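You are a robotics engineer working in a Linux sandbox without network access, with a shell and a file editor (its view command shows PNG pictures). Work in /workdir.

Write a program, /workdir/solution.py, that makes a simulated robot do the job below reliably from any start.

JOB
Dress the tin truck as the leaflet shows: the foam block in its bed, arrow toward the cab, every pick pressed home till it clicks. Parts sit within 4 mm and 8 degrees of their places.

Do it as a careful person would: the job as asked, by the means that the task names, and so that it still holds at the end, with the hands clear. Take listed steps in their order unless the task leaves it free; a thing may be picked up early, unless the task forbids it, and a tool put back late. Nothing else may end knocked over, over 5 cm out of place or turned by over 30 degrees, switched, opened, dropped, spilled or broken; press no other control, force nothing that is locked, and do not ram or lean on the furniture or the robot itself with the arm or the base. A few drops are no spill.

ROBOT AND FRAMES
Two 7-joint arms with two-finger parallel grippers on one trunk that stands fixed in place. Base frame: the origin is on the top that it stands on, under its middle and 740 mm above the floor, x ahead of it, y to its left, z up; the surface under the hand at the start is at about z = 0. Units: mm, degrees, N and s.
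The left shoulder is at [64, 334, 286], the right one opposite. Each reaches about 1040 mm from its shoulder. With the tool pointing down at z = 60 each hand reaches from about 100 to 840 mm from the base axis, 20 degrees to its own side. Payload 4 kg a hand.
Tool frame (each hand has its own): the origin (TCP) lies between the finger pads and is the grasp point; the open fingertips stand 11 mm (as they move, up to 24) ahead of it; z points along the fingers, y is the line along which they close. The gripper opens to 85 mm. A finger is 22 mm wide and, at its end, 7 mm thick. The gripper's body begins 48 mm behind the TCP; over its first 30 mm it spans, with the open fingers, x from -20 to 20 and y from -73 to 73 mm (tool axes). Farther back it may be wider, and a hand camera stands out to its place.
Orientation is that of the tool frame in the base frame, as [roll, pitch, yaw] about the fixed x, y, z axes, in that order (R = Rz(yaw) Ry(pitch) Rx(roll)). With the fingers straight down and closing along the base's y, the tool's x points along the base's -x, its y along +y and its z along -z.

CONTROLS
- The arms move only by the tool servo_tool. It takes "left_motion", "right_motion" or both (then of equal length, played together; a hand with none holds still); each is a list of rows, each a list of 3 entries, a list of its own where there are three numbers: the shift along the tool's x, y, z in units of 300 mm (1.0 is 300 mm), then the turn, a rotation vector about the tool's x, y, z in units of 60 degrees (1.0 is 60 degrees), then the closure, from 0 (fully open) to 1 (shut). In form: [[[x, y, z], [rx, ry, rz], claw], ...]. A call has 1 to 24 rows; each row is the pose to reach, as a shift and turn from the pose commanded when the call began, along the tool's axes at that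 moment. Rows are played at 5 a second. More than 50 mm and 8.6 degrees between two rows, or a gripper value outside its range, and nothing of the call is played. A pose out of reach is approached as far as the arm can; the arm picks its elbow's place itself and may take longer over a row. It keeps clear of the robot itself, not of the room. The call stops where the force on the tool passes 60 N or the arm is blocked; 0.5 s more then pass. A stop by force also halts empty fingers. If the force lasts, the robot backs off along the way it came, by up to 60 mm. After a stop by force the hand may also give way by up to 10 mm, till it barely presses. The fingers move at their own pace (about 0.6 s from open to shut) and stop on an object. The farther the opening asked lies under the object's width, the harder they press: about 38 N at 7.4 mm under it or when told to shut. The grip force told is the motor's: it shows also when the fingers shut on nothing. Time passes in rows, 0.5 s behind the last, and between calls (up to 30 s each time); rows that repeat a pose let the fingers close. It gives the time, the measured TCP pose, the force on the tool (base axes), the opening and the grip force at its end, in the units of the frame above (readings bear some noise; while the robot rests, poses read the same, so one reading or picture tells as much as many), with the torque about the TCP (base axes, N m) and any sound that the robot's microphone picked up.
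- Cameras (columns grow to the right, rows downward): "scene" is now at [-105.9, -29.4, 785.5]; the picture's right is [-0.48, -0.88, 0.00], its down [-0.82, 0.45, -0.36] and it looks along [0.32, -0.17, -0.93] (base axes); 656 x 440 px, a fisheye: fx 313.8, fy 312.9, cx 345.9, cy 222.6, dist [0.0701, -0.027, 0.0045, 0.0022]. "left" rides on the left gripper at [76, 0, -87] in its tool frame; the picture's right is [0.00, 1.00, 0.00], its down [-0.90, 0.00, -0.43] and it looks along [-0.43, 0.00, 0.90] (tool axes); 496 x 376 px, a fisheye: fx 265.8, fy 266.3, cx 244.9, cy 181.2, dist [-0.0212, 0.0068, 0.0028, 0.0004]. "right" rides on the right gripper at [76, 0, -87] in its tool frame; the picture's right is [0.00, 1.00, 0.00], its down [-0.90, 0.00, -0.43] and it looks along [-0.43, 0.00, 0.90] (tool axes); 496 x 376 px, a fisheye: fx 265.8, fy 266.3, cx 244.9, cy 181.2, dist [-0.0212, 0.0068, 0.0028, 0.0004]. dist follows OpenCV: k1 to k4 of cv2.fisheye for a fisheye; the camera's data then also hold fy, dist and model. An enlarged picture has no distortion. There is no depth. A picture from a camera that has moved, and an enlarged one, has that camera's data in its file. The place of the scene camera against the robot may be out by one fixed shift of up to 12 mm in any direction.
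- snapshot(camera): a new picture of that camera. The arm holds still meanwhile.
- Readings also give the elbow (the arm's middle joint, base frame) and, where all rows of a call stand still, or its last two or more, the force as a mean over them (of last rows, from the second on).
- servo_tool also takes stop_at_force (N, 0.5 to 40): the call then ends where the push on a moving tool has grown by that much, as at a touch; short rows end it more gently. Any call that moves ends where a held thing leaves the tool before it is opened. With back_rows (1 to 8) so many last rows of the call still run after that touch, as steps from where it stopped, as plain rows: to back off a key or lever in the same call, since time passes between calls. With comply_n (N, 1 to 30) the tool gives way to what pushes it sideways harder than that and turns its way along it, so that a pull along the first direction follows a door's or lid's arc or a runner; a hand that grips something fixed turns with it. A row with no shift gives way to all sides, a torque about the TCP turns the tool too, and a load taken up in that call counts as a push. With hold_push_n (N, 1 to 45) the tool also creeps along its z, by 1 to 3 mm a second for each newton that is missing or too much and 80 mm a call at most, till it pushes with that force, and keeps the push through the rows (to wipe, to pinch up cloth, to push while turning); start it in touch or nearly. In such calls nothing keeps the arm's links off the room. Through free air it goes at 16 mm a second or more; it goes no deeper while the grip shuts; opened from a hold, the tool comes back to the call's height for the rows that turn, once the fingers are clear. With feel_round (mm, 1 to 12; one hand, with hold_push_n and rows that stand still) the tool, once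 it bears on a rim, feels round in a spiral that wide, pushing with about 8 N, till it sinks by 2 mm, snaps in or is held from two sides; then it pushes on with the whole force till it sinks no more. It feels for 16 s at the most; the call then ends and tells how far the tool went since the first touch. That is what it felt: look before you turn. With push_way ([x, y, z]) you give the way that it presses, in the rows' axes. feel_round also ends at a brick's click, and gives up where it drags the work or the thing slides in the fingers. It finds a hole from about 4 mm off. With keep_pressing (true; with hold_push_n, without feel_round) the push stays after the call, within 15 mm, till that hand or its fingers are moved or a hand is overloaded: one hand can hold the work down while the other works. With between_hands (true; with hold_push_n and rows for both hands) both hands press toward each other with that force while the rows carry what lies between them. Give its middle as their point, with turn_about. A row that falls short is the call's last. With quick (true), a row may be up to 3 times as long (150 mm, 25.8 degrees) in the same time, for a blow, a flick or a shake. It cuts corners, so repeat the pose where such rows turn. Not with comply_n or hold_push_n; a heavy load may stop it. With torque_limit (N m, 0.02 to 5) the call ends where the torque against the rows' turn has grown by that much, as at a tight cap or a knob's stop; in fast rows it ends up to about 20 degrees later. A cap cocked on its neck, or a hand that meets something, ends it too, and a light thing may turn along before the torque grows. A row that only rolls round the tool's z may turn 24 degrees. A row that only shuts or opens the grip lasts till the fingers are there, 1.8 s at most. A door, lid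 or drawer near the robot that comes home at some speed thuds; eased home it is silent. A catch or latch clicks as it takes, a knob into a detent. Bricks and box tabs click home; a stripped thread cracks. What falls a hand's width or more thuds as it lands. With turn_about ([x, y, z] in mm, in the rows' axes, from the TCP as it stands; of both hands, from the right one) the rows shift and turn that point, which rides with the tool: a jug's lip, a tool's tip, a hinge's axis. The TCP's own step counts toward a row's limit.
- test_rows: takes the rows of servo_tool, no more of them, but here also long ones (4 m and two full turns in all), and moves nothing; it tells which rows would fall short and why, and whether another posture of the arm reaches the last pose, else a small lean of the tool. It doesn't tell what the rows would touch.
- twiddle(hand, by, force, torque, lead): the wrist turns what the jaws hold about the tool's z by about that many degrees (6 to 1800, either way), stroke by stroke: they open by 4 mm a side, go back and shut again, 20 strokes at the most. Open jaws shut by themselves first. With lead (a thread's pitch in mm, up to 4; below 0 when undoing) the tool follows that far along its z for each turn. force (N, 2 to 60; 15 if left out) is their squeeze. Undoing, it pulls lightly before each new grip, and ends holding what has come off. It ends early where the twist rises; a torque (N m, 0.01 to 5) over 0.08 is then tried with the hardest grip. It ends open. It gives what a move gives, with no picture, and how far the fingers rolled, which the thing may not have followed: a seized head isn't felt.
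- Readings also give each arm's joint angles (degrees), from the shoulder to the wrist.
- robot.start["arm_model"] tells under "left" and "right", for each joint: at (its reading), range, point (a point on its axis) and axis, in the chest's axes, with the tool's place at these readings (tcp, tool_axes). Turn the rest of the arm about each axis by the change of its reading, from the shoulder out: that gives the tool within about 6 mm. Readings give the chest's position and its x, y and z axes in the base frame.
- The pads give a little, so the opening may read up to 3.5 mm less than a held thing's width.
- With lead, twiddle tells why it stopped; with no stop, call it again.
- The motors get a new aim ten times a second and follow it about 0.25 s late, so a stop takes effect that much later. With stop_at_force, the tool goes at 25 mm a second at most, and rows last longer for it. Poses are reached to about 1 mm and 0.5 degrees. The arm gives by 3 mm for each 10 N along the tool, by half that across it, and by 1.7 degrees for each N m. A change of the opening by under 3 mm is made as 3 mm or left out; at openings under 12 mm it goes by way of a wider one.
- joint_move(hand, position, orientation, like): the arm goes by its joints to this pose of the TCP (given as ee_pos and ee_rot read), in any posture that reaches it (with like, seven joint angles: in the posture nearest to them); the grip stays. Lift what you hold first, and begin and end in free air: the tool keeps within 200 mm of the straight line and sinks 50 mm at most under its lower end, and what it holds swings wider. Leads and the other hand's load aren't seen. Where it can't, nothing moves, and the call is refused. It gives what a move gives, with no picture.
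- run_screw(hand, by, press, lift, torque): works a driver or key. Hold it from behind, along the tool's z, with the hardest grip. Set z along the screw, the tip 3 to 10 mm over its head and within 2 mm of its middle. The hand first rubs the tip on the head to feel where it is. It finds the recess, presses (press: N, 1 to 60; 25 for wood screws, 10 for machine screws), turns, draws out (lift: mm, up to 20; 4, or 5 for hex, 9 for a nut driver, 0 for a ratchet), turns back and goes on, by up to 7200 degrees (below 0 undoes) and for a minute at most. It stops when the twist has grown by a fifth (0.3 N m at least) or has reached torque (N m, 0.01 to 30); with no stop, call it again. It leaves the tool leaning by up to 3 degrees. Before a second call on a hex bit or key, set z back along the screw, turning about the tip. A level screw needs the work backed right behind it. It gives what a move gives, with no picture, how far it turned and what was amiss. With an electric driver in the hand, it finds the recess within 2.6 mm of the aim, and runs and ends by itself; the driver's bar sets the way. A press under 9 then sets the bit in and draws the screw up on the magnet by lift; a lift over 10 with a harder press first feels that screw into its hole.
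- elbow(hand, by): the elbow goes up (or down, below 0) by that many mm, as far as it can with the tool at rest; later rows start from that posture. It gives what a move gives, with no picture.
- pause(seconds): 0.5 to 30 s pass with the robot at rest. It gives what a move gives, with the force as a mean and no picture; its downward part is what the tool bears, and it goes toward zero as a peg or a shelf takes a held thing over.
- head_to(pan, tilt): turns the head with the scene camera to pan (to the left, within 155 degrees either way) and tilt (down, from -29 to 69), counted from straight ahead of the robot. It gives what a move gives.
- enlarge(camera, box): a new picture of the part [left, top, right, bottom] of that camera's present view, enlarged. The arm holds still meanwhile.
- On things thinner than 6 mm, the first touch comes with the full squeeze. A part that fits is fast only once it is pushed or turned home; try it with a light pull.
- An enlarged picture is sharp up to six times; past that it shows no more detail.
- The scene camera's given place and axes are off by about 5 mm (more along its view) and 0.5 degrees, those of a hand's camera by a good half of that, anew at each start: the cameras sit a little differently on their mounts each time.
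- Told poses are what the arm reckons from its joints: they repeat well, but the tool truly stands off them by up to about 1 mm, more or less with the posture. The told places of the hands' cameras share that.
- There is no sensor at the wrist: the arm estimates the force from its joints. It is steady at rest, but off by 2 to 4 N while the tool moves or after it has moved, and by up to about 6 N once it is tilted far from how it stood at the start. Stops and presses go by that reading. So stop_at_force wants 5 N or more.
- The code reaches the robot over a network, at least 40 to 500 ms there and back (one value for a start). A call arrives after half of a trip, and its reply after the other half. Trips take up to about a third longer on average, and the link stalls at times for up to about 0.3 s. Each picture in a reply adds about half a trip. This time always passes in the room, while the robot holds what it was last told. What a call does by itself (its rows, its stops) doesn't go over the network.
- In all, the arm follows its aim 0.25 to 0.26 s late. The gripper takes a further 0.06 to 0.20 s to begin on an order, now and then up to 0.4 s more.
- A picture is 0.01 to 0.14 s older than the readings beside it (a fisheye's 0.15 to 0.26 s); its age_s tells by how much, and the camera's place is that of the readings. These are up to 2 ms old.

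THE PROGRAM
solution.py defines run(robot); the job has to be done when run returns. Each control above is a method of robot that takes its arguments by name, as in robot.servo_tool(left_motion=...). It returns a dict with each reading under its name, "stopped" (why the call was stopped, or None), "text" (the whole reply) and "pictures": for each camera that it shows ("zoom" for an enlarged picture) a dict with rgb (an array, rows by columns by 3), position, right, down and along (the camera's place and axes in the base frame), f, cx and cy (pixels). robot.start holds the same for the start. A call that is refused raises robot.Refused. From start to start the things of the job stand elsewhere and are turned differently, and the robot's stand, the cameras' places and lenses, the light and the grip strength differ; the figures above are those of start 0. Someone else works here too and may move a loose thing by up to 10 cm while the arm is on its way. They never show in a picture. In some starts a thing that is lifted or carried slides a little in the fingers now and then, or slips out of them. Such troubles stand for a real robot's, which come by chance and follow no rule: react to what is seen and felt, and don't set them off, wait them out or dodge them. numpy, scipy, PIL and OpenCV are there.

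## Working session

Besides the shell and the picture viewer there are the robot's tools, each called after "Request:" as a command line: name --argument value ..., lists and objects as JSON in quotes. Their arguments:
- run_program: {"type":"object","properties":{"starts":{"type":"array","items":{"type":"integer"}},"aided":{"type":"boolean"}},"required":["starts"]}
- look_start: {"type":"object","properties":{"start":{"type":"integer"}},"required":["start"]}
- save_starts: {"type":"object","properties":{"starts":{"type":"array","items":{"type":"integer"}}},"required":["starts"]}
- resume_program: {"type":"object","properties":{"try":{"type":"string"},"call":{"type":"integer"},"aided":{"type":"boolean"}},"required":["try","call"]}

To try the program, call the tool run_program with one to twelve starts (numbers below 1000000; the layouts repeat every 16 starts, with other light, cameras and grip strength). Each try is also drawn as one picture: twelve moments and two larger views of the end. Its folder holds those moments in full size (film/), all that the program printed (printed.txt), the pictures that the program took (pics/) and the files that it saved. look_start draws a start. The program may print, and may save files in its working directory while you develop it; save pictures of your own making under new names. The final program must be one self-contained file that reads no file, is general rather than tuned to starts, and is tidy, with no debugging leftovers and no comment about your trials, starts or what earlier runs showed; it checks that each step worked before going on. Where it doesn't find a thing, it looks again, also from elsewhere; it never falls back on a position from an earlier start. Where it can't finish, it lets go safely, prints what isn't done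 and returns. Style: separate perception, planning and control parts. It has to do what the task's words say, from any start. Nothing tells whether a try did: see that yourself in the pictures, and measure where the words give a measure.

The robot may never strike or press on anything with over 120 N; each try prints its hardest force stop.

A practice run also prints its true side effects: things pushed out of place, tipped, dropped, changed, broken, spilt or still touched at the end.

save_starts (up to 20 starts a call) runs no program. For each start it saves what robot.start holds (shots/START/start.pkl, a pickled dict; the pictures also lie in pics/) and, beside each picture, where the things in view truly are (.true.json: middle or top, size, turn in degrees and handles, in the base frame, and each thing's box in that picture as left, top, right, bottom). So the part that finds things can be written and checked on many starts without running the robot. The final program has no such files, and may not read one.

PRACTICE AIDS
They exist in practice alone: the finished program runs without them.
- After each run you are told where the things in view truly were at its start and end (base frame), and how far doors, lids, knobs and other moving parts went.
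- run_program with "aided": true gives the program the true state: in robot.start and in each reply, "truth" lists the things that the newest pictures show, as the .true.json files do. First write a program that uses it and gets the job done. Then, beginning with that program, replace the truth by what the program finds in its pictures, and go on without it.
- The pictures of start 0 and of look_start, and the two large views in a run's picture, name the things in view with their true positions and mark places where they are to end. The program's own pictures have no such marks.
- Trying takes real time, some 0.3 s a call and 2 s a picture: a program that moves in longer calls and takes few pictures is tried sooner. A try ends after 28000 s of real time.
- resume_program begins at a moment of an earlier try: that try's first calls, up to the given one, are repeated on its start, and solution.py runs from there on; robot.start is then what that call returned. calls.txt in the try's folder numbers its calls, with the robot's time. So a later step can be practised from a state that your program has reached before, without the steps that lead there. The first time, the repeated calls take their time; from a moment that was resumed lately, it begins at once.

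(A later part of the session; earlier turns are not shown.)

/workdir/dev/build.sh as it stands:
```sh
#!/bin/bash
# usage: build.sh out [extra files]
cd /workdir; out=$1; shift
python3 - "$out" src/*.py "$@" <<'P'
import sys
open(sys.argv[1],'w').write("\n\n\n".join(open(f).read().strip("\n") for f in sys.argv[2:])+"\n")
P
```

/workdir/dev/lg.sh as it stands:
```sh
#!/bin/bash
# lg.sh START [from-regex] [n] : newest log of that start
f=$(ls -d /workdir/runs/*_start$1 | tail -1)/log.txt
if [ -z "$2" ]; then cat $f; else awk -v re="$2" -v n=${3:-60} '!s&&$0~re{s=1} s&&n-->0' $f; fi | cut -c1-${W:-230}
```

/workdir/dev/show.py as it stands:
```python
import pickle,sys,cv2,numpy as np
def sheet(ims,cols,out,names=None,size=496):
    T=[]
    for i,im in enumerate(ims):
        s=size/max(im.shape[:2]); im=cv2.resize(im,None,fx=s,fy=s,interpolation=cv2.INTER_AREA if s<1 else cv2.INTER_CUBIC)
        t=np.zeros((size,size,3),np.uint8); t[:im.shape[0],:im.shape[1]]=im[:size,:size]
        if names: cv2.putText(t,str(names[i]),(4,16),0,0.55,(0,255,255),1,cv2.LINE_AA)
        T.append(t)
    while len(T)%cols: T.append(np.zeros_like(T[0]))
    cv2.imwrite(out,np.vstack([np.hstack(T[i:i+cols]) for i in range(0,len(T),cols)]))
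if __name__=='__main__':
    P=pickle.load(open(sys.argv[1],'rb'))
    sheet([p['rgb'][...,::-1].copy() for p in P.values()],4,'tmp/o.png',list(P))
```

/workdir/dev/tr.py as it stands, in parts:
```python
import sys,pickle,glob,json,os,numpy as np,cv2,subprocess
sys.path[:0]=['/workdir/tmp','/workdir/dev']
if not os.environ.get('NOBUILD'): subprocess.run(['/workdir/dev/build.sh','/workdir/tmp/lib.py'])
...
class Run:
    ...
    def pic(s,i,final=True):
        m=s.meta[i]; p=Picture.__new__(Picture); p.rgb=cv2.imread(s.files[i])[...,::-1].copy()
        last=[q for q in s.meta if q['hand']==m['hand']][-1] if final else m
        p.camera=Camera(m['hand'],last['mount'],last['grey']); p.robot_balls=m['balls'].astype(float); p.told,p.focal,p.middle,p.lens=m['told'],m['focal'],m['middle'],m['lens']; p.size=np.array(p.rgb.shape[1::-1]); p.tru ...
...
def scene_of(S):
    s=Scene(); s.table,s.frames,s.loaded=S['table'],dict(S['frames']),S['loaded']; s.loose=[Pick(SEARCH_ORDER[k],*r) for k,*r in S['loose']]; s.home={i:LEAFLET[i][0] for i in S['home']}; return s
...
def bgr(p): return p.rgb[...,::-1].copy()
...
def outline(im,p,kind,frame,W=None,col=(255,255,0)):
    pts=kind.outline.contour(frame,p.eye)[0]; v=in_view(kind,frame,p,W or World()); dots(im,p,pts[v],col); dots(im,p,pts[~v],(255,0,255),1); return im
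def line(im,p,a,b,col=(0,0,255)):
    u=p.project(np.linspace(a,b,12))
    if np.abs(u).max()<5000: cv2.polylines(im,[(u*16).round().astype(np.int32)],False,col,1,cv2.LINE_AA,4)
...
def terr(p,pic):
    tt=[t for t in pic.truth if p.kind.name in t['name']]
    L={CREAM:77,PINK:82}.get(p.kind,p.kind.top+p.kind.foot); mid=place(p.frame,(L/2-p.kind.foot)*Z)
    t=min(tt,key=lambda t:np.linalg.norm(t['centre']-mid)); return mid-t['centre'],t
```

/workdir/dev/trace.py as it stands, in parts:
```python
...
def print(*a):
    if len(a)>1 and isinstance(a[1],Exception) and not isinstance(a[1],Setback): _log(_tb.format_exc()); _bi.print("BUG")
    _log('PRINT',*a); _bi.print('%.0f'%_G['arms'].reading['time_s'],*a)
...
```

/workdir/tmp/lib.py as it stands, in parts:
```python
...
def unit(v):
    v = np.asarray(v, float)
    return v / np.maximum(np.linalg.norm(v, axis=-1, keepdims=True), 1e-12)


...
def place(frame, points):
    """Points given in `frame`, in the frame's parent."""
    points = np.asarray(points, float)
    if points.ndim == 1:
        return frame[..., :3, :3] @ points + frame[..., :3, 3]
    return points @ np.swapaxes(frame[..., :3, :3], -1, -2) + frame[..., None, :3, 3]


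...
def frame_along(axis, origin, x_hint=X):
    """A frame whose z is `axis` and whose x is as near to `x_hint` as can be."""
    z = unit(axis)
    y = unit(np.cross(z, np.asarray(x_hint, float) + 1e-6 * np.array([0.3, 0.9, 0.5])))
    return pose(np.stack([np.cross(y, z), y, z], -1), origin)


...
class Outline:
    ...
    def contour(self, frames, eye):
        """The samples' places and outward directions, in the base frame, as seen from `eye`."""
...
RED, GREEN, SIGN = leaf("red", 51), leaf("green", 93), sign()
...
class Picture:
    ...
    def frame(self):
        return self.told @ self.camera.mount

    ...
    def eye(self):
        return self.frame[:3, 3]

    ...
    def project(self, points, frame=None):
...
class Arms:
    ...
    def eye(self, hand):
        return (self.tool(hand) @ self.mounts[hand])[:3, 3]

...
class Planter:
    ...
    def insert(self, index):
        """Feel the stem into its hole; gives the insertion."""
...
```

View /workdir/tmp/a.png

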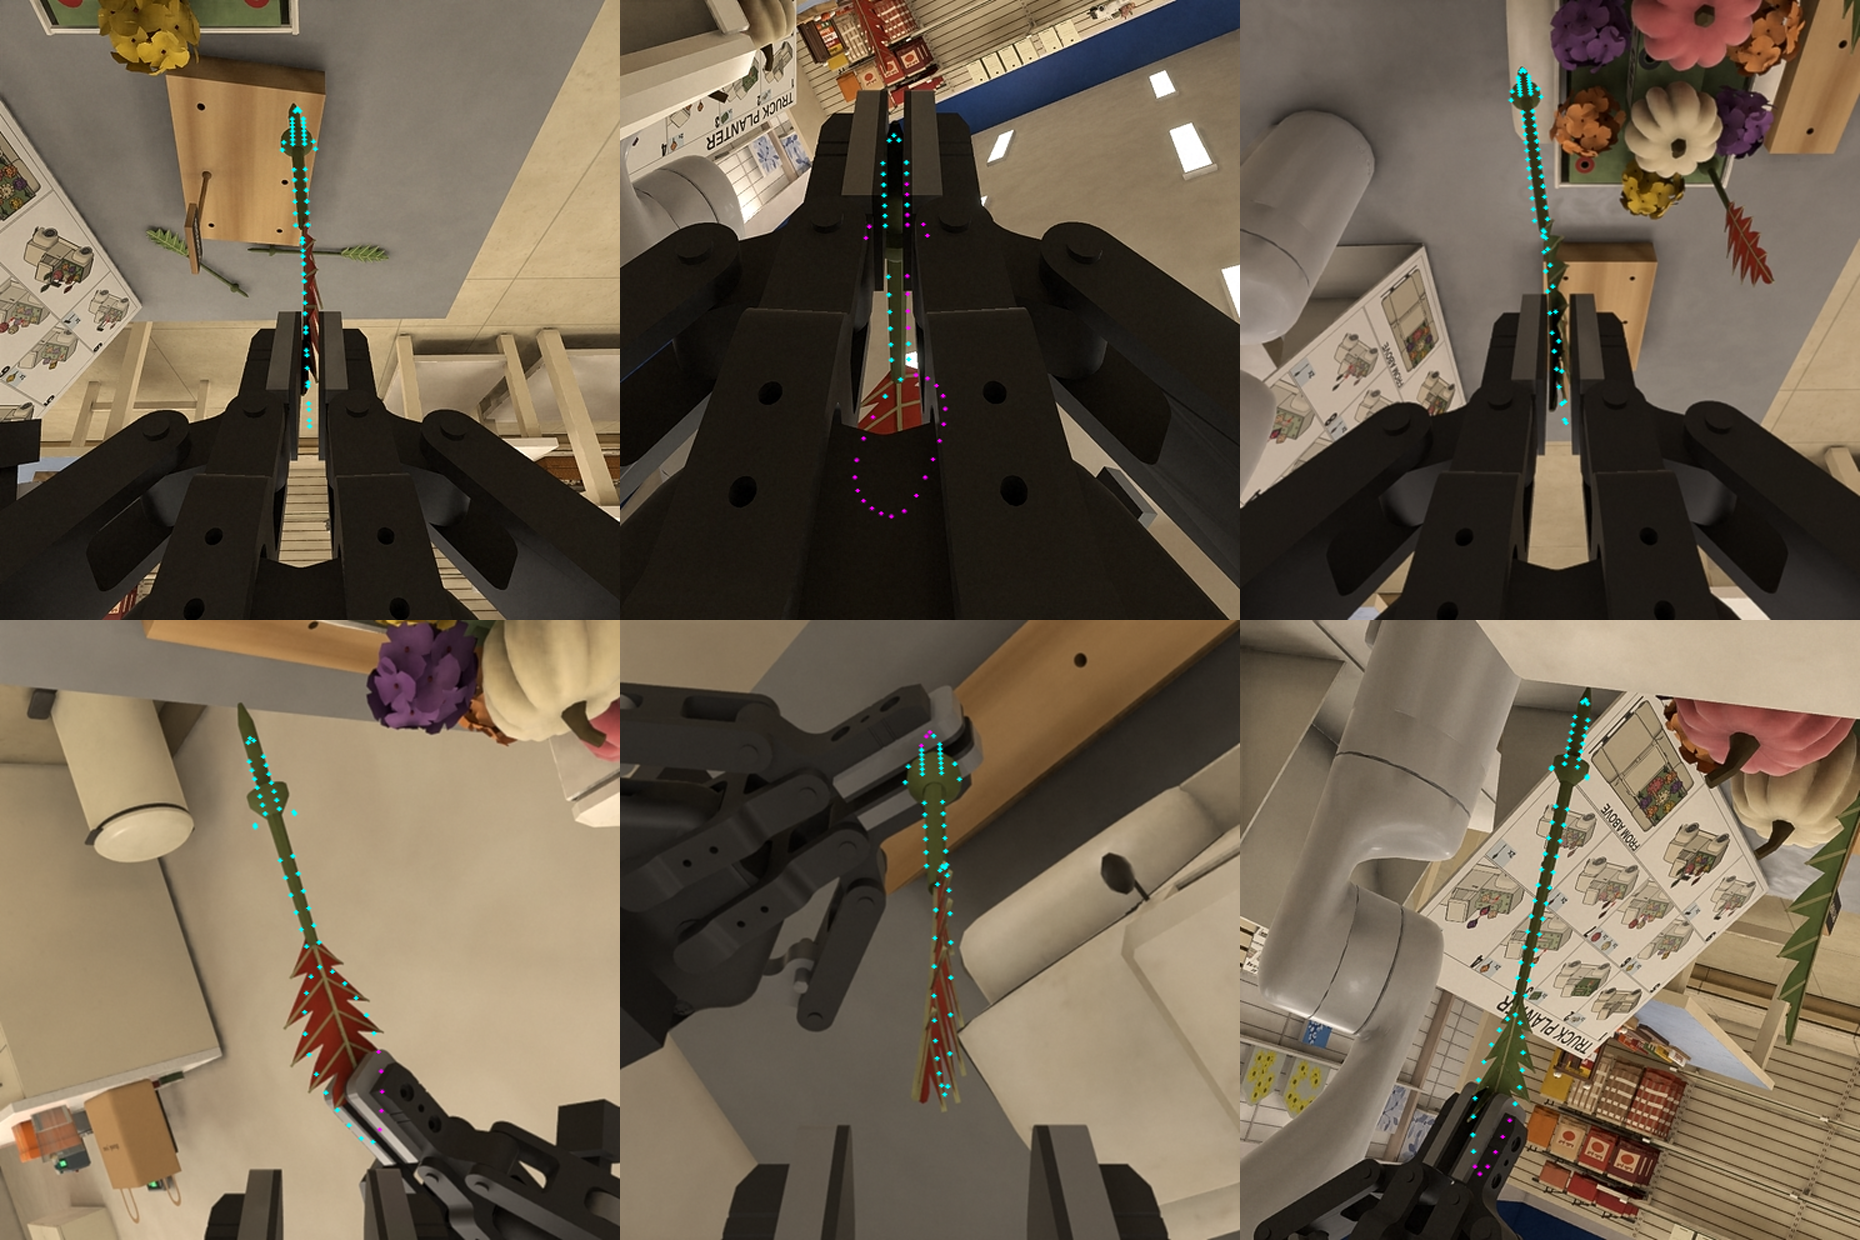

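```bash
cd /workdir && cat src/52_views.py; W=170 dev/lg.sh 41 '^ *2[0-9][0-9]\.[0-9] .*PRINT setback: no place' 1; grep -vE 'Traceback|^  File|^    |^$|numpy|PRINT setback: axis' runs/022_start41/log.txt | awk '$1>125 && $1<360' | cut -c1-190 | head -70
```

```text
# =============================================================================
# Planning: where to look from
# =============================================================================

SURVEY = [("left", 500, -80), ("left", 500, 160), ("left", 210, 150), ("right", 160, -760), ("right", 160, -540),
          ("right", 470, -760), ("right", 470, -540), ("right", 500, -310), ("right", 240, -310), ("right", 150, -90)]
SURVEY_HEIGHT, SURVEY_BOX = 510.0, (130, 0, 360, 230)


def directions_round(leans, step=30):
    """Unit vectors that lean from the vertical by these angles, to all sides."""
    return np.vstack([(turn(Z, np.arange(0, 360, step if lean else 360.0)) @ turn(Y, lean))[:, :3, 2]
                      for lean in leans])


def eyes_round(spot, leans, distances, step=30):
    return np.vstack([spot + distance * directions_round(leans, step) for distance in distances])


def looking_poses(spot, eyes):
    """For each eye, the tool poses at all rolls whose camera sees `spot` in the free part of its picture."""
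    frames = frame_along(spot - eyes, eyes)[:, None] @ turn(Z, ROLLS)
    return frames @ inverse(CAMERA_MOUNT @ turn(X, FREE_VIEW_TILT))


def best_pose(world, hand, start, tools, costs, balls, margin=25.0, spot=None):
    """The cheapest of the tool poses that is free and within reach, with its cost; else (None, inf).

    With a `spot`, the arm must also leave its own camera's view of that spot free.
    """
    tools, costs = tools.reshape(-1, 4, 4), np.broadcast_to(costs, tools.shape[:-2]).ravel()
    joints = posture(hand, tools)
    costs = costs + 0.8 * effort(start, joints) + posture_cost(joints)
    order = np.argsort(costs)
    order = order[np.isfinite(costs[order]) & (joint_room(joints[order]) > 8)]
    for part in np.array_split(order, len(order) // 60 + 1):
        part = part[reachable(world, hand, tools[part], 8.0, 25.0)[0]]
        part = part[world.room(place_balls(tools[part], balls)) > margin]
        if spot is not None and len(part):
            sights = sight_balls((tools[part] @ CAMERA_MOUNT)[:, :3, 3], spot)
            part = part[ball_room(sights, arm_balls(hand, joints[part])[1]) > 0]
        if len(part):
            return tools[part[0]], costs[part[0]]
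    return None, np.inf


def staleness(hand, tools, used):
    """The cost of going again where a hand has been in earlier tries, which are (hand, tool pose) pairs."""
    nearness = [apart(tools, tool) for side, tool in used if side == hand]
    return 3 * sum((distance < 70) & (angle < 30) for distance, angle in nearness)


def sight_balls(eyes, spot):
    """The cone of view from each eye to a spot, as balls."""
    balls = chain(eyes, np.broadcast_to(spot, eyes.shape), 0, 10)
    balls[..., 3] = np.linspace(0, 90, 10)
    return balls


def hidden_share(world, eyes, points):
    """For each eye, the share of the points that something hides."""
    offsets = points - eyes[:, None]
    return (world.depth(eyes[:, None], unit(offsets)) < np.linalg.norm(offsets, axis=-1) - 3).mean(1)


def sameness(spot, eyes, earlier, enough):
    """For each eye, from 0 to 1, how much its line of sight repeats one of the earlier eyes'."""
    angles = [angle_between(eyes - spot, eye - spot) for eye in earlier] + [np.full(len(eyes), 90.0)]
    return np.clip(1 - np.min(np.minimum(angles, 180 - np.array(angles)), 0) / enough, 0, 1)


def pick_view_costs(world, pick, eyes, earlier):
    """How badly each eye would show a pick that was seen from the `earlier` ones."""
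    kind, sights = pick.kind, unit(pick.middle - eyes)
    stem = place(pick.frame, kind.outline.centre[kind.outline.part == "stem"][::2])
    head = pick.balls[kind.balls[:, 3] > 10]
    costs = (9 * hidden_share(world.plus(head=head) if len(head) else world, eyes, stem)
             + 3 * hidden_share(world, eyes, place(pick.frame, np.outer([kind.head, kind.top], Z)))
             + 9 * sameness(pick.middle, eyes, earlier, 55) + 4 * (sights @ pick.frame[:3, 2]) ** 2
             + 0.008 * np.linalg.norm(pick.middle - eyes, axis=1))
    if kind.flat:
        costs += 8 * np.maximum(0, 0.6 - np.abs(sights @ pick.frame[:3, 1]))
    return costs


def backdrop_costs(world, table, kind, eyes, stems):
    """For each eye, how badly the stem would stand out from what lies behind it."""
    rays = unit(stems - eyes[:, None])
    alike = World({name: item for name, item in world.boxes.items() if name in (RACKS if kind is SIGN else ["foam"])},
                  {name: item for name, item in world.balls.items() if name.startswith(("home", "loose"))})
    ends = stems + rays * (stems[..., 2:] / np.maximum(-rays[..., 2:], 1e-3))
    off_table = ~over_table(table, ends[..., 0], ends[..., 1], 10)
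    return (8 * (alike.depth(stems, rays) < np.inf) + {SIGN: 5, CREAM: 2}.get(kind, 0) * off_table).mean(1)


def showing_poses(world, table, kind, grip, frame):
    """Tool poses near an insertion that show the hand's camera both the hole and the stem, with their costs."""
    steps = np.arange(-135, 136, 22.5)
    shifts = grid(steps, steps, kind.foot + np.array([45, 70, 100, 130]))
    frames = shift(shifts) @ frame
    tools = frames @ grip.tool
    cameras, hole = tools @ CAMERA_MOUNT, frame[:3, 3]
    eyes, local = cameras[:, :3, 3], place(inverse(cameras), hole)
    ring = hole + 7 * directions_round([90], 60) + Z
    in_hand = World(balls={"hand": np.vstack([hand_balls(grip.width), place_balls(inverse(grip.tool), kind.balls)])})
    rays = unit(place(inverse(tools), ring) - CAMERA_MOUNT[:3, 3])
    blocked = (in_hand.depth(CAMERA_MOUNT[:3, 3], rays) < np.inf).mean(1) + hidden_share(world, eyes, ring)
    outside = (np.abs(local[:, :2]) > local[:, 2:] * (0.9, 0.68)).any(1)
    stems = place(frames, np.outer([-kind.foot, -kind.foot / 2, 0], Z))
    return tools, (8 * np.minimum(3 * blocked + outside, 1) + 0.06 * angle_between(eyes - hole, Z)
                   + 0.008 * np.linalg.norm(shifts, axis=1) + backdrop_costs(world, table, kind, eyes, stems))
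 239.2 #102 p43    PRINT setback: no place to look from
 130.1 #51 p27   = examine (<green leaf [ 365. -374.   91.] ax[-2 28 96] s0.76 sp1.2 err[-0.6 -0.9  2.4] dt1(t16) dyaw-1>,()) 
 130.1 #51 p27   take <green leaf [ 365. -374.   91.] ax[-2 28 96] s0.76 sp1.2 err[-0.6 -0.9  2.4] dt1(t16) dyaw-1> <left <face z136 lean15 bite9.0 op24> c0.2 dep[0. 0. 0.]> ()
 137.5 #52 p27      . l [267.3 150.2 409.5] F [ 0.9 -1.3  0.1] gap 24.4 0.0  
 137.5 #52 p27    park right
 145.1 #54 p27    aim_again left <green leaf [ 365. -374.   91.] ax[-2 28 96] s0.76 sp1.2 err[-0.6 -0.9  2.4] dt1(t16) dyaw-1> <face z136 lean15 bite9.0 op24> ()
 145.1 #55 p28    = aim_again [[ 358.2 -348.7  172. ] z[ 27 -21 -94] x[-93 -32 -19]] 
 147.3 #56 p28      . l [ 351.9 -343.2  194.8] F [ 0.  -0.2  1.3] gap 24.4 0.0  
 149.4 #57 p28      . l [ 357.9 -348.3  172.5] F [ 0.3 -0.4 -0.2] gap 24.4 0.1  
 150.9 #58 p28      . l [ 357.7 -350.   175.3] F [ 0.  -0.8  3.7] gap 7.6 38.1  
 154.8 #59 p28      . l [ 357.3 -349.1  243. ] F [ 0.1 -0.6 -1.2] gap 7.6 37.2  
 154.8 #59 p28   put_down
 154.8 #59 p28    load_foam
 154.8 #59 p28     look_at_bed right
 154.8 #59 p28      park left
 171.2 #65 p30      = fit_truck ([[ 344.  -135.4    0. ] z[  0   0 100] x[  0 100   0]],0.04) 
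 174.5 #66 p30      joint_move right [  24.   -2.   -6.   91.   11.   94. -105.] [  31.   -3.   -0.   91.   11.   94. -105.] None None
 186.9 #78 p38      = fit_truck ([[ 344.5 -128.6    0. ] z[  0   0 100] x[  0 100   0]],0.12) 
 186.9 #78 p38     look_at_foam (right)
 190.4 #80 p39     = look_at_foam () 
 190.4 #80 p39     take right
 192.8 #81 p39        . r [ 551.7 -484.9  235.5] F [0.8 1.6 0.2] gap 62.0 0.0  
 198.9 #83 p40      = foam_in_view [[ 536.5 -540.7    0.6] z[  0   0 100] x[-94  34   0]] 
 202.6 #85 p40        . r [ 536.2 -540.5  112.4] F [ 1.4 -0.2  1.5] gap 62.0 0.0  
 204.7 #86 p40        . r [ 536.4 -540.1  114.1] F [0.4 2.  4. ] gap 24.8 11.7  
 206.3 #87 p40     = take [[  0.2  -0.4 111.8] z[   0    0 -100] x[-100    0    0]] 
 206.3 #87 p40     lower right [[  0.2  -0.4 111.8] z[   0    0 -100] x[-100    0    0]]
 213.5 #89 p40      measure_grip right [[  0.2  -0.4 111.8] z[   0    0 -100] x[-100    0    0]]
 213.5 #90 p41       = foam_in_view [[ 344.3 -285.2  148.9] z[  0   0 100] x[  0 100   0]] 
 213.5 #90 p41      = measure_grip [[  0.3  -0.5 113.8] z[   0    0 -100] x[-100    0    0]] 
 218.6 #92 p41        . r [ 344.9 -259.5  226.2] F [ 1.  -0.5  1. ] gap 24.8 13.5  
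 222.0 #93 p41        . r [ 344.6 -259.2  167. ] F [-0.4 -0.8  0.6] gap 24.8 13.2  
 224.2 #94 p41        . r [ 345.1 -259.3  160.1] F [-0.1 -0.3  0.4] gap 25.1 13.2 stopped in row 6 (right hand): FORCE 
 225.7 #95 p41       . r [ 345.  -259.4  160.1] F [0.  0.1 0.6] gap 62.4 0.2  
 227.0 #96 p41     look_at_foam (right)
 229.1 #97 p41      joint_move right [  21.   -0.  -16.  113.   12.   69. -102.] [  38.   -1.   -0.  113.   12.   69. -102.] None None
 229.1 #98 p42     = look_at_foam () 
 229.1 #98 p42    calibrate left
 229.1 #98 p42     look_at_foam (left)
 229.1 #98 p42      park right
 239.2 #102 p43     = look_at_foam () 
 239.2 #102 p43    !! calibrate no place to look from
 239.2 #102 p43    PRINT setback: no place to look from
 239.2 #102 p43    calibrate left
 239.2 #102 p43     look_at_foam (left)
 244.1 #104 p44     = look_at_foam () 
 244.1 #104 p44    !! calibrate no place to look from
 244.1 #104 p44    PRINT setback: no place to look from
 244.1 #104 p44    plant 0
 244.1 #104 p44     put_down
 244.1 #104 p44      plant 0
 244.1 #104 p44       put_down
 244.1 #104 p44        plant 0
 244.1 #104 p44         put_down
 244.1 #104 p44          plant 0
 244.1 #104 p44           put_down
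 244.1 #104 p44            plant 0
 244.1 #104 p44             put_down
 244.1 #104 p44              plant 0
 244.1 #104 p44               put_down
 244.1 #104 p44                plant 0
 244.1 #104 p44                 put_down
 244.1 #104 p44                  plant 1
 244.1 #104 p44                   put_down
 244.1 #104 p44                    plant 1
 244.1 #104 p44                     put_down
 244.1 #104 p44                      plant 1
 244.1 #104 p44                       put_down
 244.1 #104 p44                        plant 1
 244.1 #104 p44                         put_down
 244.1 #104 p44                          plant 1awk: warning: escape sequence `\.' treated as plain `.'
```

```bash
cd /workdir && W=180 dev/lg.sh 42 '964.8.*plant 7' 125 | cut -c8- | grep -vE 'park|!! (plant|take|fetch)|PRINT|= find \(\)' | sed -E 's/ sp[0-9.]+//; s/(take|aim_again [a-z]+|examine) <.*/\1/' | head -100
```

```text
#416 p92 plant 7
#416 p92  examine
#420 p94  = examine (<red leaf [ 199. -714.   10.] ax[60 80 -4] s0.75 err[1.3 1.6 4.5] dt0(t92) dyaw1>,()) 
#420 p94  = best_taking <right <stem z42 lean90 bite8.7 op22> c0.0 dep[0. 0. 0.]> 
#420 p94  take
#421 p94     . r [ 206.8 -700.6  143.6] F [ 1.5 -0.4  0.8] gap 21.9 0.0  
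#422 p94   aim_again right
#423 p95   = aim_again [[ 200.1 -716.3   25.7] z[-11   3 -99] x[-60 -80   4]] 
#424 p95     . r [ 202.1 -717.    50.6] F [0.4 0.2 0.5] gap 21.9 0.0  
#425 p95     . r [ 200.6 -716.    26.2] F [-0.8  0.6  0.3] gap 21.9 0.0  
#426 p95     . r [ 200.6 -715.9   26.2] F [-0.8  0.5  0.4] gap 0.0 17.9  
#427 p95     . r [ 200.6 -715.9   26.2] F [-0.7  0.4  0.2] gap 21.9 0.1  
#428 p95 plant 7
#428 p95  examine
#434 p97   = find (<red leaf [ 442. -136.    9.] ax[-24  97  -2] s0.62 err[-1.   5.1  2.5] dt-0(t91) dyaw1>) 
#434 p97  = examine (<red leaf [ 442. -136.   11.] ax[-24  97  -2] s0.62 err[-1.   5.1  5.4] dt-0(t91) dyaw1>,()) 
#434 p97  = best_taking <left <stem z-14 lean-90 bite9.9 op10> c17.6 dep[0. 0. 0.]> cpu3
#434 p97  make_room <red leaf [ 442. -136.   11.] ax[-24  97  -2] s0.62 err[-1.   5.1  5.4] dt-0(t91) dyaw1> 7 <left <stem z-14 lean-90 bite9.9 op10> c17.6 dep[0. 0. 0
#434 p97   = best_taking <left <stem z24 lean90 bite2.6 op10> c20.3 dep[  5. -19.   2.]> cpu3
#434 p97  = make_room False cpu13
#434 p97  take
#435 p97     . l [ 347.3 -166.   278.1] F [ 0.  -1.2  0.1] gap 10.0 0.0  
#437 p97   aim_again left
#438 p98   = aim_again [[ 459.2 -192.3   26.1] z[-20  -7 -98] x[-24  97  -2]] 
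#439 p98     . l [ 464.6 -190.7   52.4] F [-0.2  0.2  2.9] gap 10.0 0.1  
#440 p98     . l [ 464.1 -191.8   51.6] F [-0.9 -1.   1.4] gap 9.7 0.0 stopped in row 4 (left hand): FORCE 
#441 p98 plant 7
#441 p98  examine
#446 p100  = examine (<red leaf [ 442. -139.   11.] ax[-24  97  -2] s0.70 err[-1.5  1.7  5.2] dt0(t91) dyaw0>,()) 
#446 p100  = best_taking <left <stem z-14 lean90 bite10.0 op10> c16.7 dep[0. 0. 0.]> 
#446 p100  make_room <red leaf [ 442. -139.   11.] ax[-24  97  -2] s0.70 err[-1.5  1.7  5.2] dt0(t91) dyaw0> 7 <left <stem z-14 lean90 bite10.0 op10> c16.7 dep[0. 0. 0
#446 p100   = best_taking <left <stem z24 lean-90 bite2.5 op10> c21.3 dep[  5. -19.   2.]> 
#446 p100  = make_room False cpu14
#446 p100  take
#447 p100   aim_again left
#448 p101   !! aim_again the red leaf is no longer where it was
#448 p101  search (red leaf)
#454 p105   = find (<red leaf [ 443. -139.    9.] ax[-24  97  -4] s0.52 err[0.4 1.7 2.6] dt1(t91) dyaw1>) 
#454 p105 plant 7
#454 p105  examine
#458 p107   = find (<red leaf [ 208. -798.    4.] ax[85 53 -3] s0.60 err[ 1.1  0.8 -1.6] dt-0(t92) dyaw2>) 
#458 p107  = examine (<red leaf [ 208. -798.   18.] ax[85 53 -3] s0.60 err[ 1.1  0.8 12. ] dt-0(t92) dyaw2>,()) 
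#458 p107  = best_taking <right <stem z42 lean-90 bite10.0 op22> c0.0 dep[0. 0. 0.]> 
#458 p107  take
#460 p107   aim_again right
#461 p108   !! aim_again the red leaf is no longer where it was
#461 p108  search (red leaf)
#464 p110   = find (<red leaf [ 207. -798.   13.] ax[82 51 26] s0.61 err[0.5 0.9 6.7] dt-17(t92) dyaw12>) 
#464 p110 plant 7
#464 p110  examine
#468 p112   = find (<red leaf [ 210. -797.    6.] ax[84 53 -6] s0.71 err[ 3.2  2.2 -0.1] dt1(t92) dyaw1>) 
#468 p112  = examine (<red leaf [ 210. -797.   11.] ax[84 53 -6] s0.71 err[3.2 2.2 4.5] dt1(t92) dyaw1>,()) 
#468 p112  = best_taking <right <stem z42 lean-90 bite6.2 op22> c0.0 dep[0. 0. 0.]> 
#468 p112  take
#469 p112   aim_again right
#470 p113   = aim_again [[ 211.3 -802.    26.7] z[-21  23 -95] x[84 53 -6]] 
#471 p113     . r [ 215.7 -807.2   50.7] F [0.3 1.  0.7] gap 21.9 0.0  
#472 p113     . r [ 211.9 -802.3   28.4] F [-0.7  0.6  4.5] gap 21.9 0.1  
#473 p113     . r [ 212.1 -803.4   29.5] F [ 1.2 -1.   4.3] gap 0.0 18.2  
#474 p113     . r [ 212.  -803.1   29.4] F [ 0.1  0.2 -1. ] gap 21.9 0.0  
#475 p113 plant 7
#475 p113  examine
#479 p115  = examine (<red leaf [ 207. -792.    8.] ax[84 54 -5] s0.73 err[0.8 0.5 1.6] dt1(t92) dyaw-0>,()) 
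#479 p115  = best_taking <right <stem z24 lean90 bite6.6 op22> c0.0 dep[0. 0. 0.]> 
#479 p115  take
#480 p115   aim_again right
#481 p116   = aim_again [[ 192.  -804.8   25.9] z[-10   6 -99] x[-84 -54   5]] 
#482 p116     . r [ 194.5 -806.6   50.6] F [ 0.5 -0.4  0.2] gap 21.9 0.1  
#483 p116     . r [ 191.9 -804.7   26.1] F [0.6 0.3 0.7] gap 21.9 0.1  
#484 p116     . r [ 191.2 -804.8   26. ] F [0.4 0.2 0.2] gap 4.9 18.6  
#485 p116     . r [ 191.3 -804.7   96.1] F [ 1.  -0.1 -0.4] gap 4.9 18.5  
#485 p116  hand_over <face z94 lean30 bite9.0 op24>
#486 p116     . l [484.9 -25.  409.8] F [ 2.2 -2.   1.9] gap 24.0 0.0  
#489 p116   measure
#491 p118    inhand <red leaf [ 312. -153.  305.] ax[45 63 63] s0.40 err[-0.2 -0.3 -1.3] dt-0(t51) dyaw-7> [ 2.4  0.2 -2.1] [ 0.1 -1.  -6.8]
#491 p118    inhand <red leaf [ 312. -153.  305.] ax[45 63 64] s0.38 err[-0.3 -0.3 -1.3] dt-0(t51) dyaw3> [ 2.4  0.2 -2.1] [-0.1 -1.   4.3]
#492 p118     . l [332.5 -95.7 366.5] F [ 1.7 -1.6  2.2] gap 24.0 0.1  
#493 p118     . l [ 333.6 -112.3  348.3] F [ 2.1 -1.7  2.1] gap 24.0 0.1  
#494 p118     . l [ 333.8 -110.9  346.6] F [1.  0.3 2.4] gap 8.1 21.6  
#495 p118     . r [ 310.2 -180.3  302.7] F [ 0.3 -0.6 -0.5] gap 18.1 0.0  
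#496 p118  show 7
#497 p118     refused l [ 38.   9.  -6. 103. -38.  43. 149.] [  58.   46.    0.   43.  -17.   66. -145.] [-56.  25.  -1.  60.   0.  95. -78.] : it found no way there; nothin
#501 p119   follow_foam True [-0.5  3.2 -0. ] 0.3 [ 345.1 -266.4   45.2]
#501 p119   truth [('bare tin ', [345.0, -136.0, 124.0], 90.0, 0), ('floral fo', [346.0, -266.0, 102.0], 90.0, 0)]
#501 p119   measure
#503 p121    inhand <red leaf [ 385. -357.  252.] ax[  7   0 100] s0.39 err[-0.   0.1  3.1] dt0(t4) dyaw-1> [-0.9  0.5  4.7] [-4.4 -0.2 -0.8]
#503 p121    inhand <red leaf [ 385. -357.  249.] ax[  9   2 100] s0.42 err[-0.  -0.1  0.2] dt1(t4) dyaw-1> [-1.5  1.2  1.7] [-5.3 -1.2 -0.7]
#503 p121  insert 7
#506 p121     . l [ 387.3 -323.5  273.6] F [ 1.4 -1.8  2.3] gap 7.6 21.5  
#507 p121     . l [ 387.5 -325.1  265. ] F [ 1.8 -2.3  3.5] gap 7.6 21.6  
#508 p121     . l [ 386.4 -325.4  252.1] F [ 1.2 -2.5  2.3] gap 7.6 21.1  
#509 p121     . l [ 386.7 -324.6  238.8] F [ 1.6 -1.6  2.6] gap 7.6 21.0  
#509 p121  = insert <ins yaw90 short0 c0.1> 
#509 p121  push_home left [[ 386.8 -324.7  232.9] z[  8 -50 -87] x[  2  87 -50]]
#510 p121     . l [ 386.7 -325.   238. ] F [ 1.2 -1.9  9.3] gap 7.6 21.3  
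#515 p121     . l [ 387.3 -326.4  236.8] F [ 1.  -2.6 15.3] gap 8.1 21.7  snap
#516 p121  = push_home True 
#517 p121    . l [ 386.8 -325.8  236.9] F [ 2.7 -2.4 12. ] gap 8.1 21.8  
#518 p121    . l [ 386.9 -325.7  236.9] F [ 1.2 -2.5  2.4] gap 13.5 0.0  
#519 p121 plant 8
```

View /workdir/runs/022_start42/film.png

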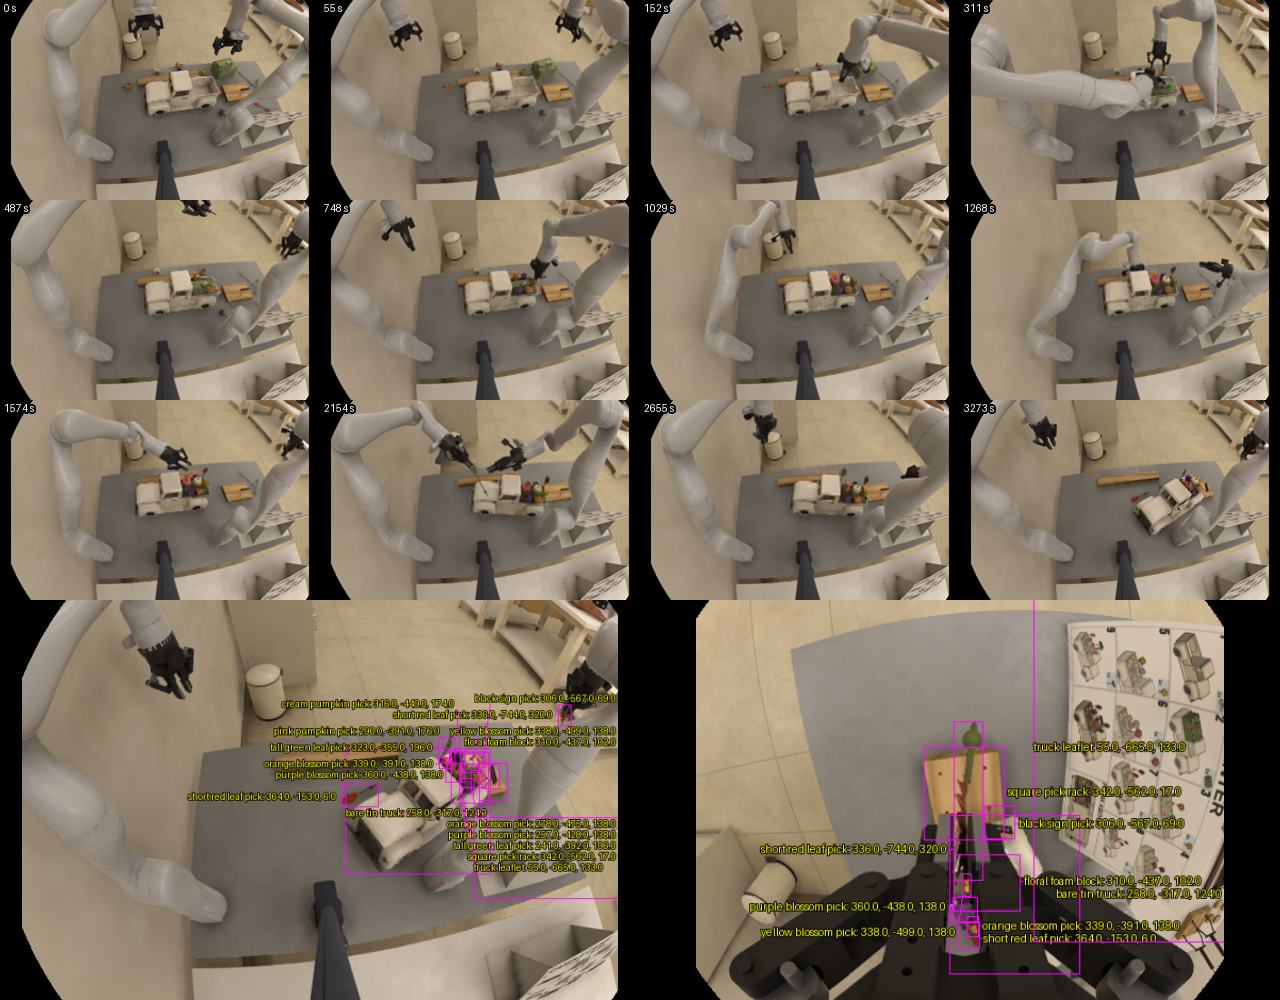

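```bash
cd /workdir && cat > tmp/v.py <<'E'
import sys; sys.path.insert(0,"/workdir/dev")
from tr import *
ims=[]
def rect(p,kind,F):
    xs=np.arange(-30,30,1/5.); zs=np.arange(kind.top+10,-38,-1/5.)
    pts=place(F,np.stack([np.tile(xs,(len(zs),1)),np.zeros((len(zs),len(xs))),np.tile(zs[:,None],(1,len(xs)))],-1))
    u=p.project(pts).astype('f4'); im=cv2.remap(bgr(p),u,None,cv2.INTER_LINEAR)
    for z in range(-30,170,10): 
        y=int((kind.top+10-z)*5); cv2.line(im,(0,y),(20,y),(255,255,255),1); cv2.putText(im,str(z),(22,y+4),0,.4,(255,255,255))
    for q in kind.outline.contour(np.eye(4),np.array([0,-900.,40]))[0]: cv2.circle(im,(int((q[0]+30)*5),int((kind.top+10-q[2])*5)),1,(255,255,0),-1)
    out=np.zeros((1040,300,3),'u1'); out[-len(im):,:im.shape[1]]=im[:1040,:300]; return out
for n,kind,idx in ((40,RED,(96,97)),(42,RED,(114,115)),(46,GREEN,(143,144))):
    R=Run(n); S=[S for S in R.states if S['at']=='fetch' and S['pic']==idx[-1]+1][-1]; sc=scene_of(S); pk=sc.loose[-1]; P=[R.pic(i) for i in idx]
    e,t=terr(pk,P[-1]); ax=pk.frame[:3,2]*(1,1,0); ax=unit(unit(ax)-0.025*Z); F=frame_along(ax,np.zeros(3),np.cross(Z,ax)); F[:3,3]=np.array(t['centre'])-ax*((kind.top+kind.foot)/2-kind.foot)
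    print(e,t); ims+=[rect(p,kind,F) for p in P]
cv2.imwrite('/workdir/tmp/a.png',np.hstack(ims))
E
export OMP_NUM_THREADS=1; python tmp/v.py
```

```text
[-0.7 -0.8  2.2] {'name': 'short red leaf pick', 'centre': [206.0, -398.0, 6.0], 'size': [43.0, 14.0, 144.0], 'yaw': 58.0, 'tilt': 92, 'foot_top_z': [-4.0, 15.0], 'call': 421}
[0.8 0.5 1.6] {'name': 'short red leaf pick', 'centre': [206.0, -793.0, 6.0], 'size': [43.0, 14.0, 144.0], 'yaw': 123.0, 'tilt': 92, 'foot_top_z': [-4.0, 15.0], 'call': 479}
[ 0.5 -1.   2. ] {'name': 'tall green leaf pick', 'centre': [217.0, -639.0, 6.0], 'size': [43.0, 14.0, 186.0], 'yaw': -11.0, 'tilt': 91, 'foot_top_z': [-3.0, 15.0], 'call': 560}
```

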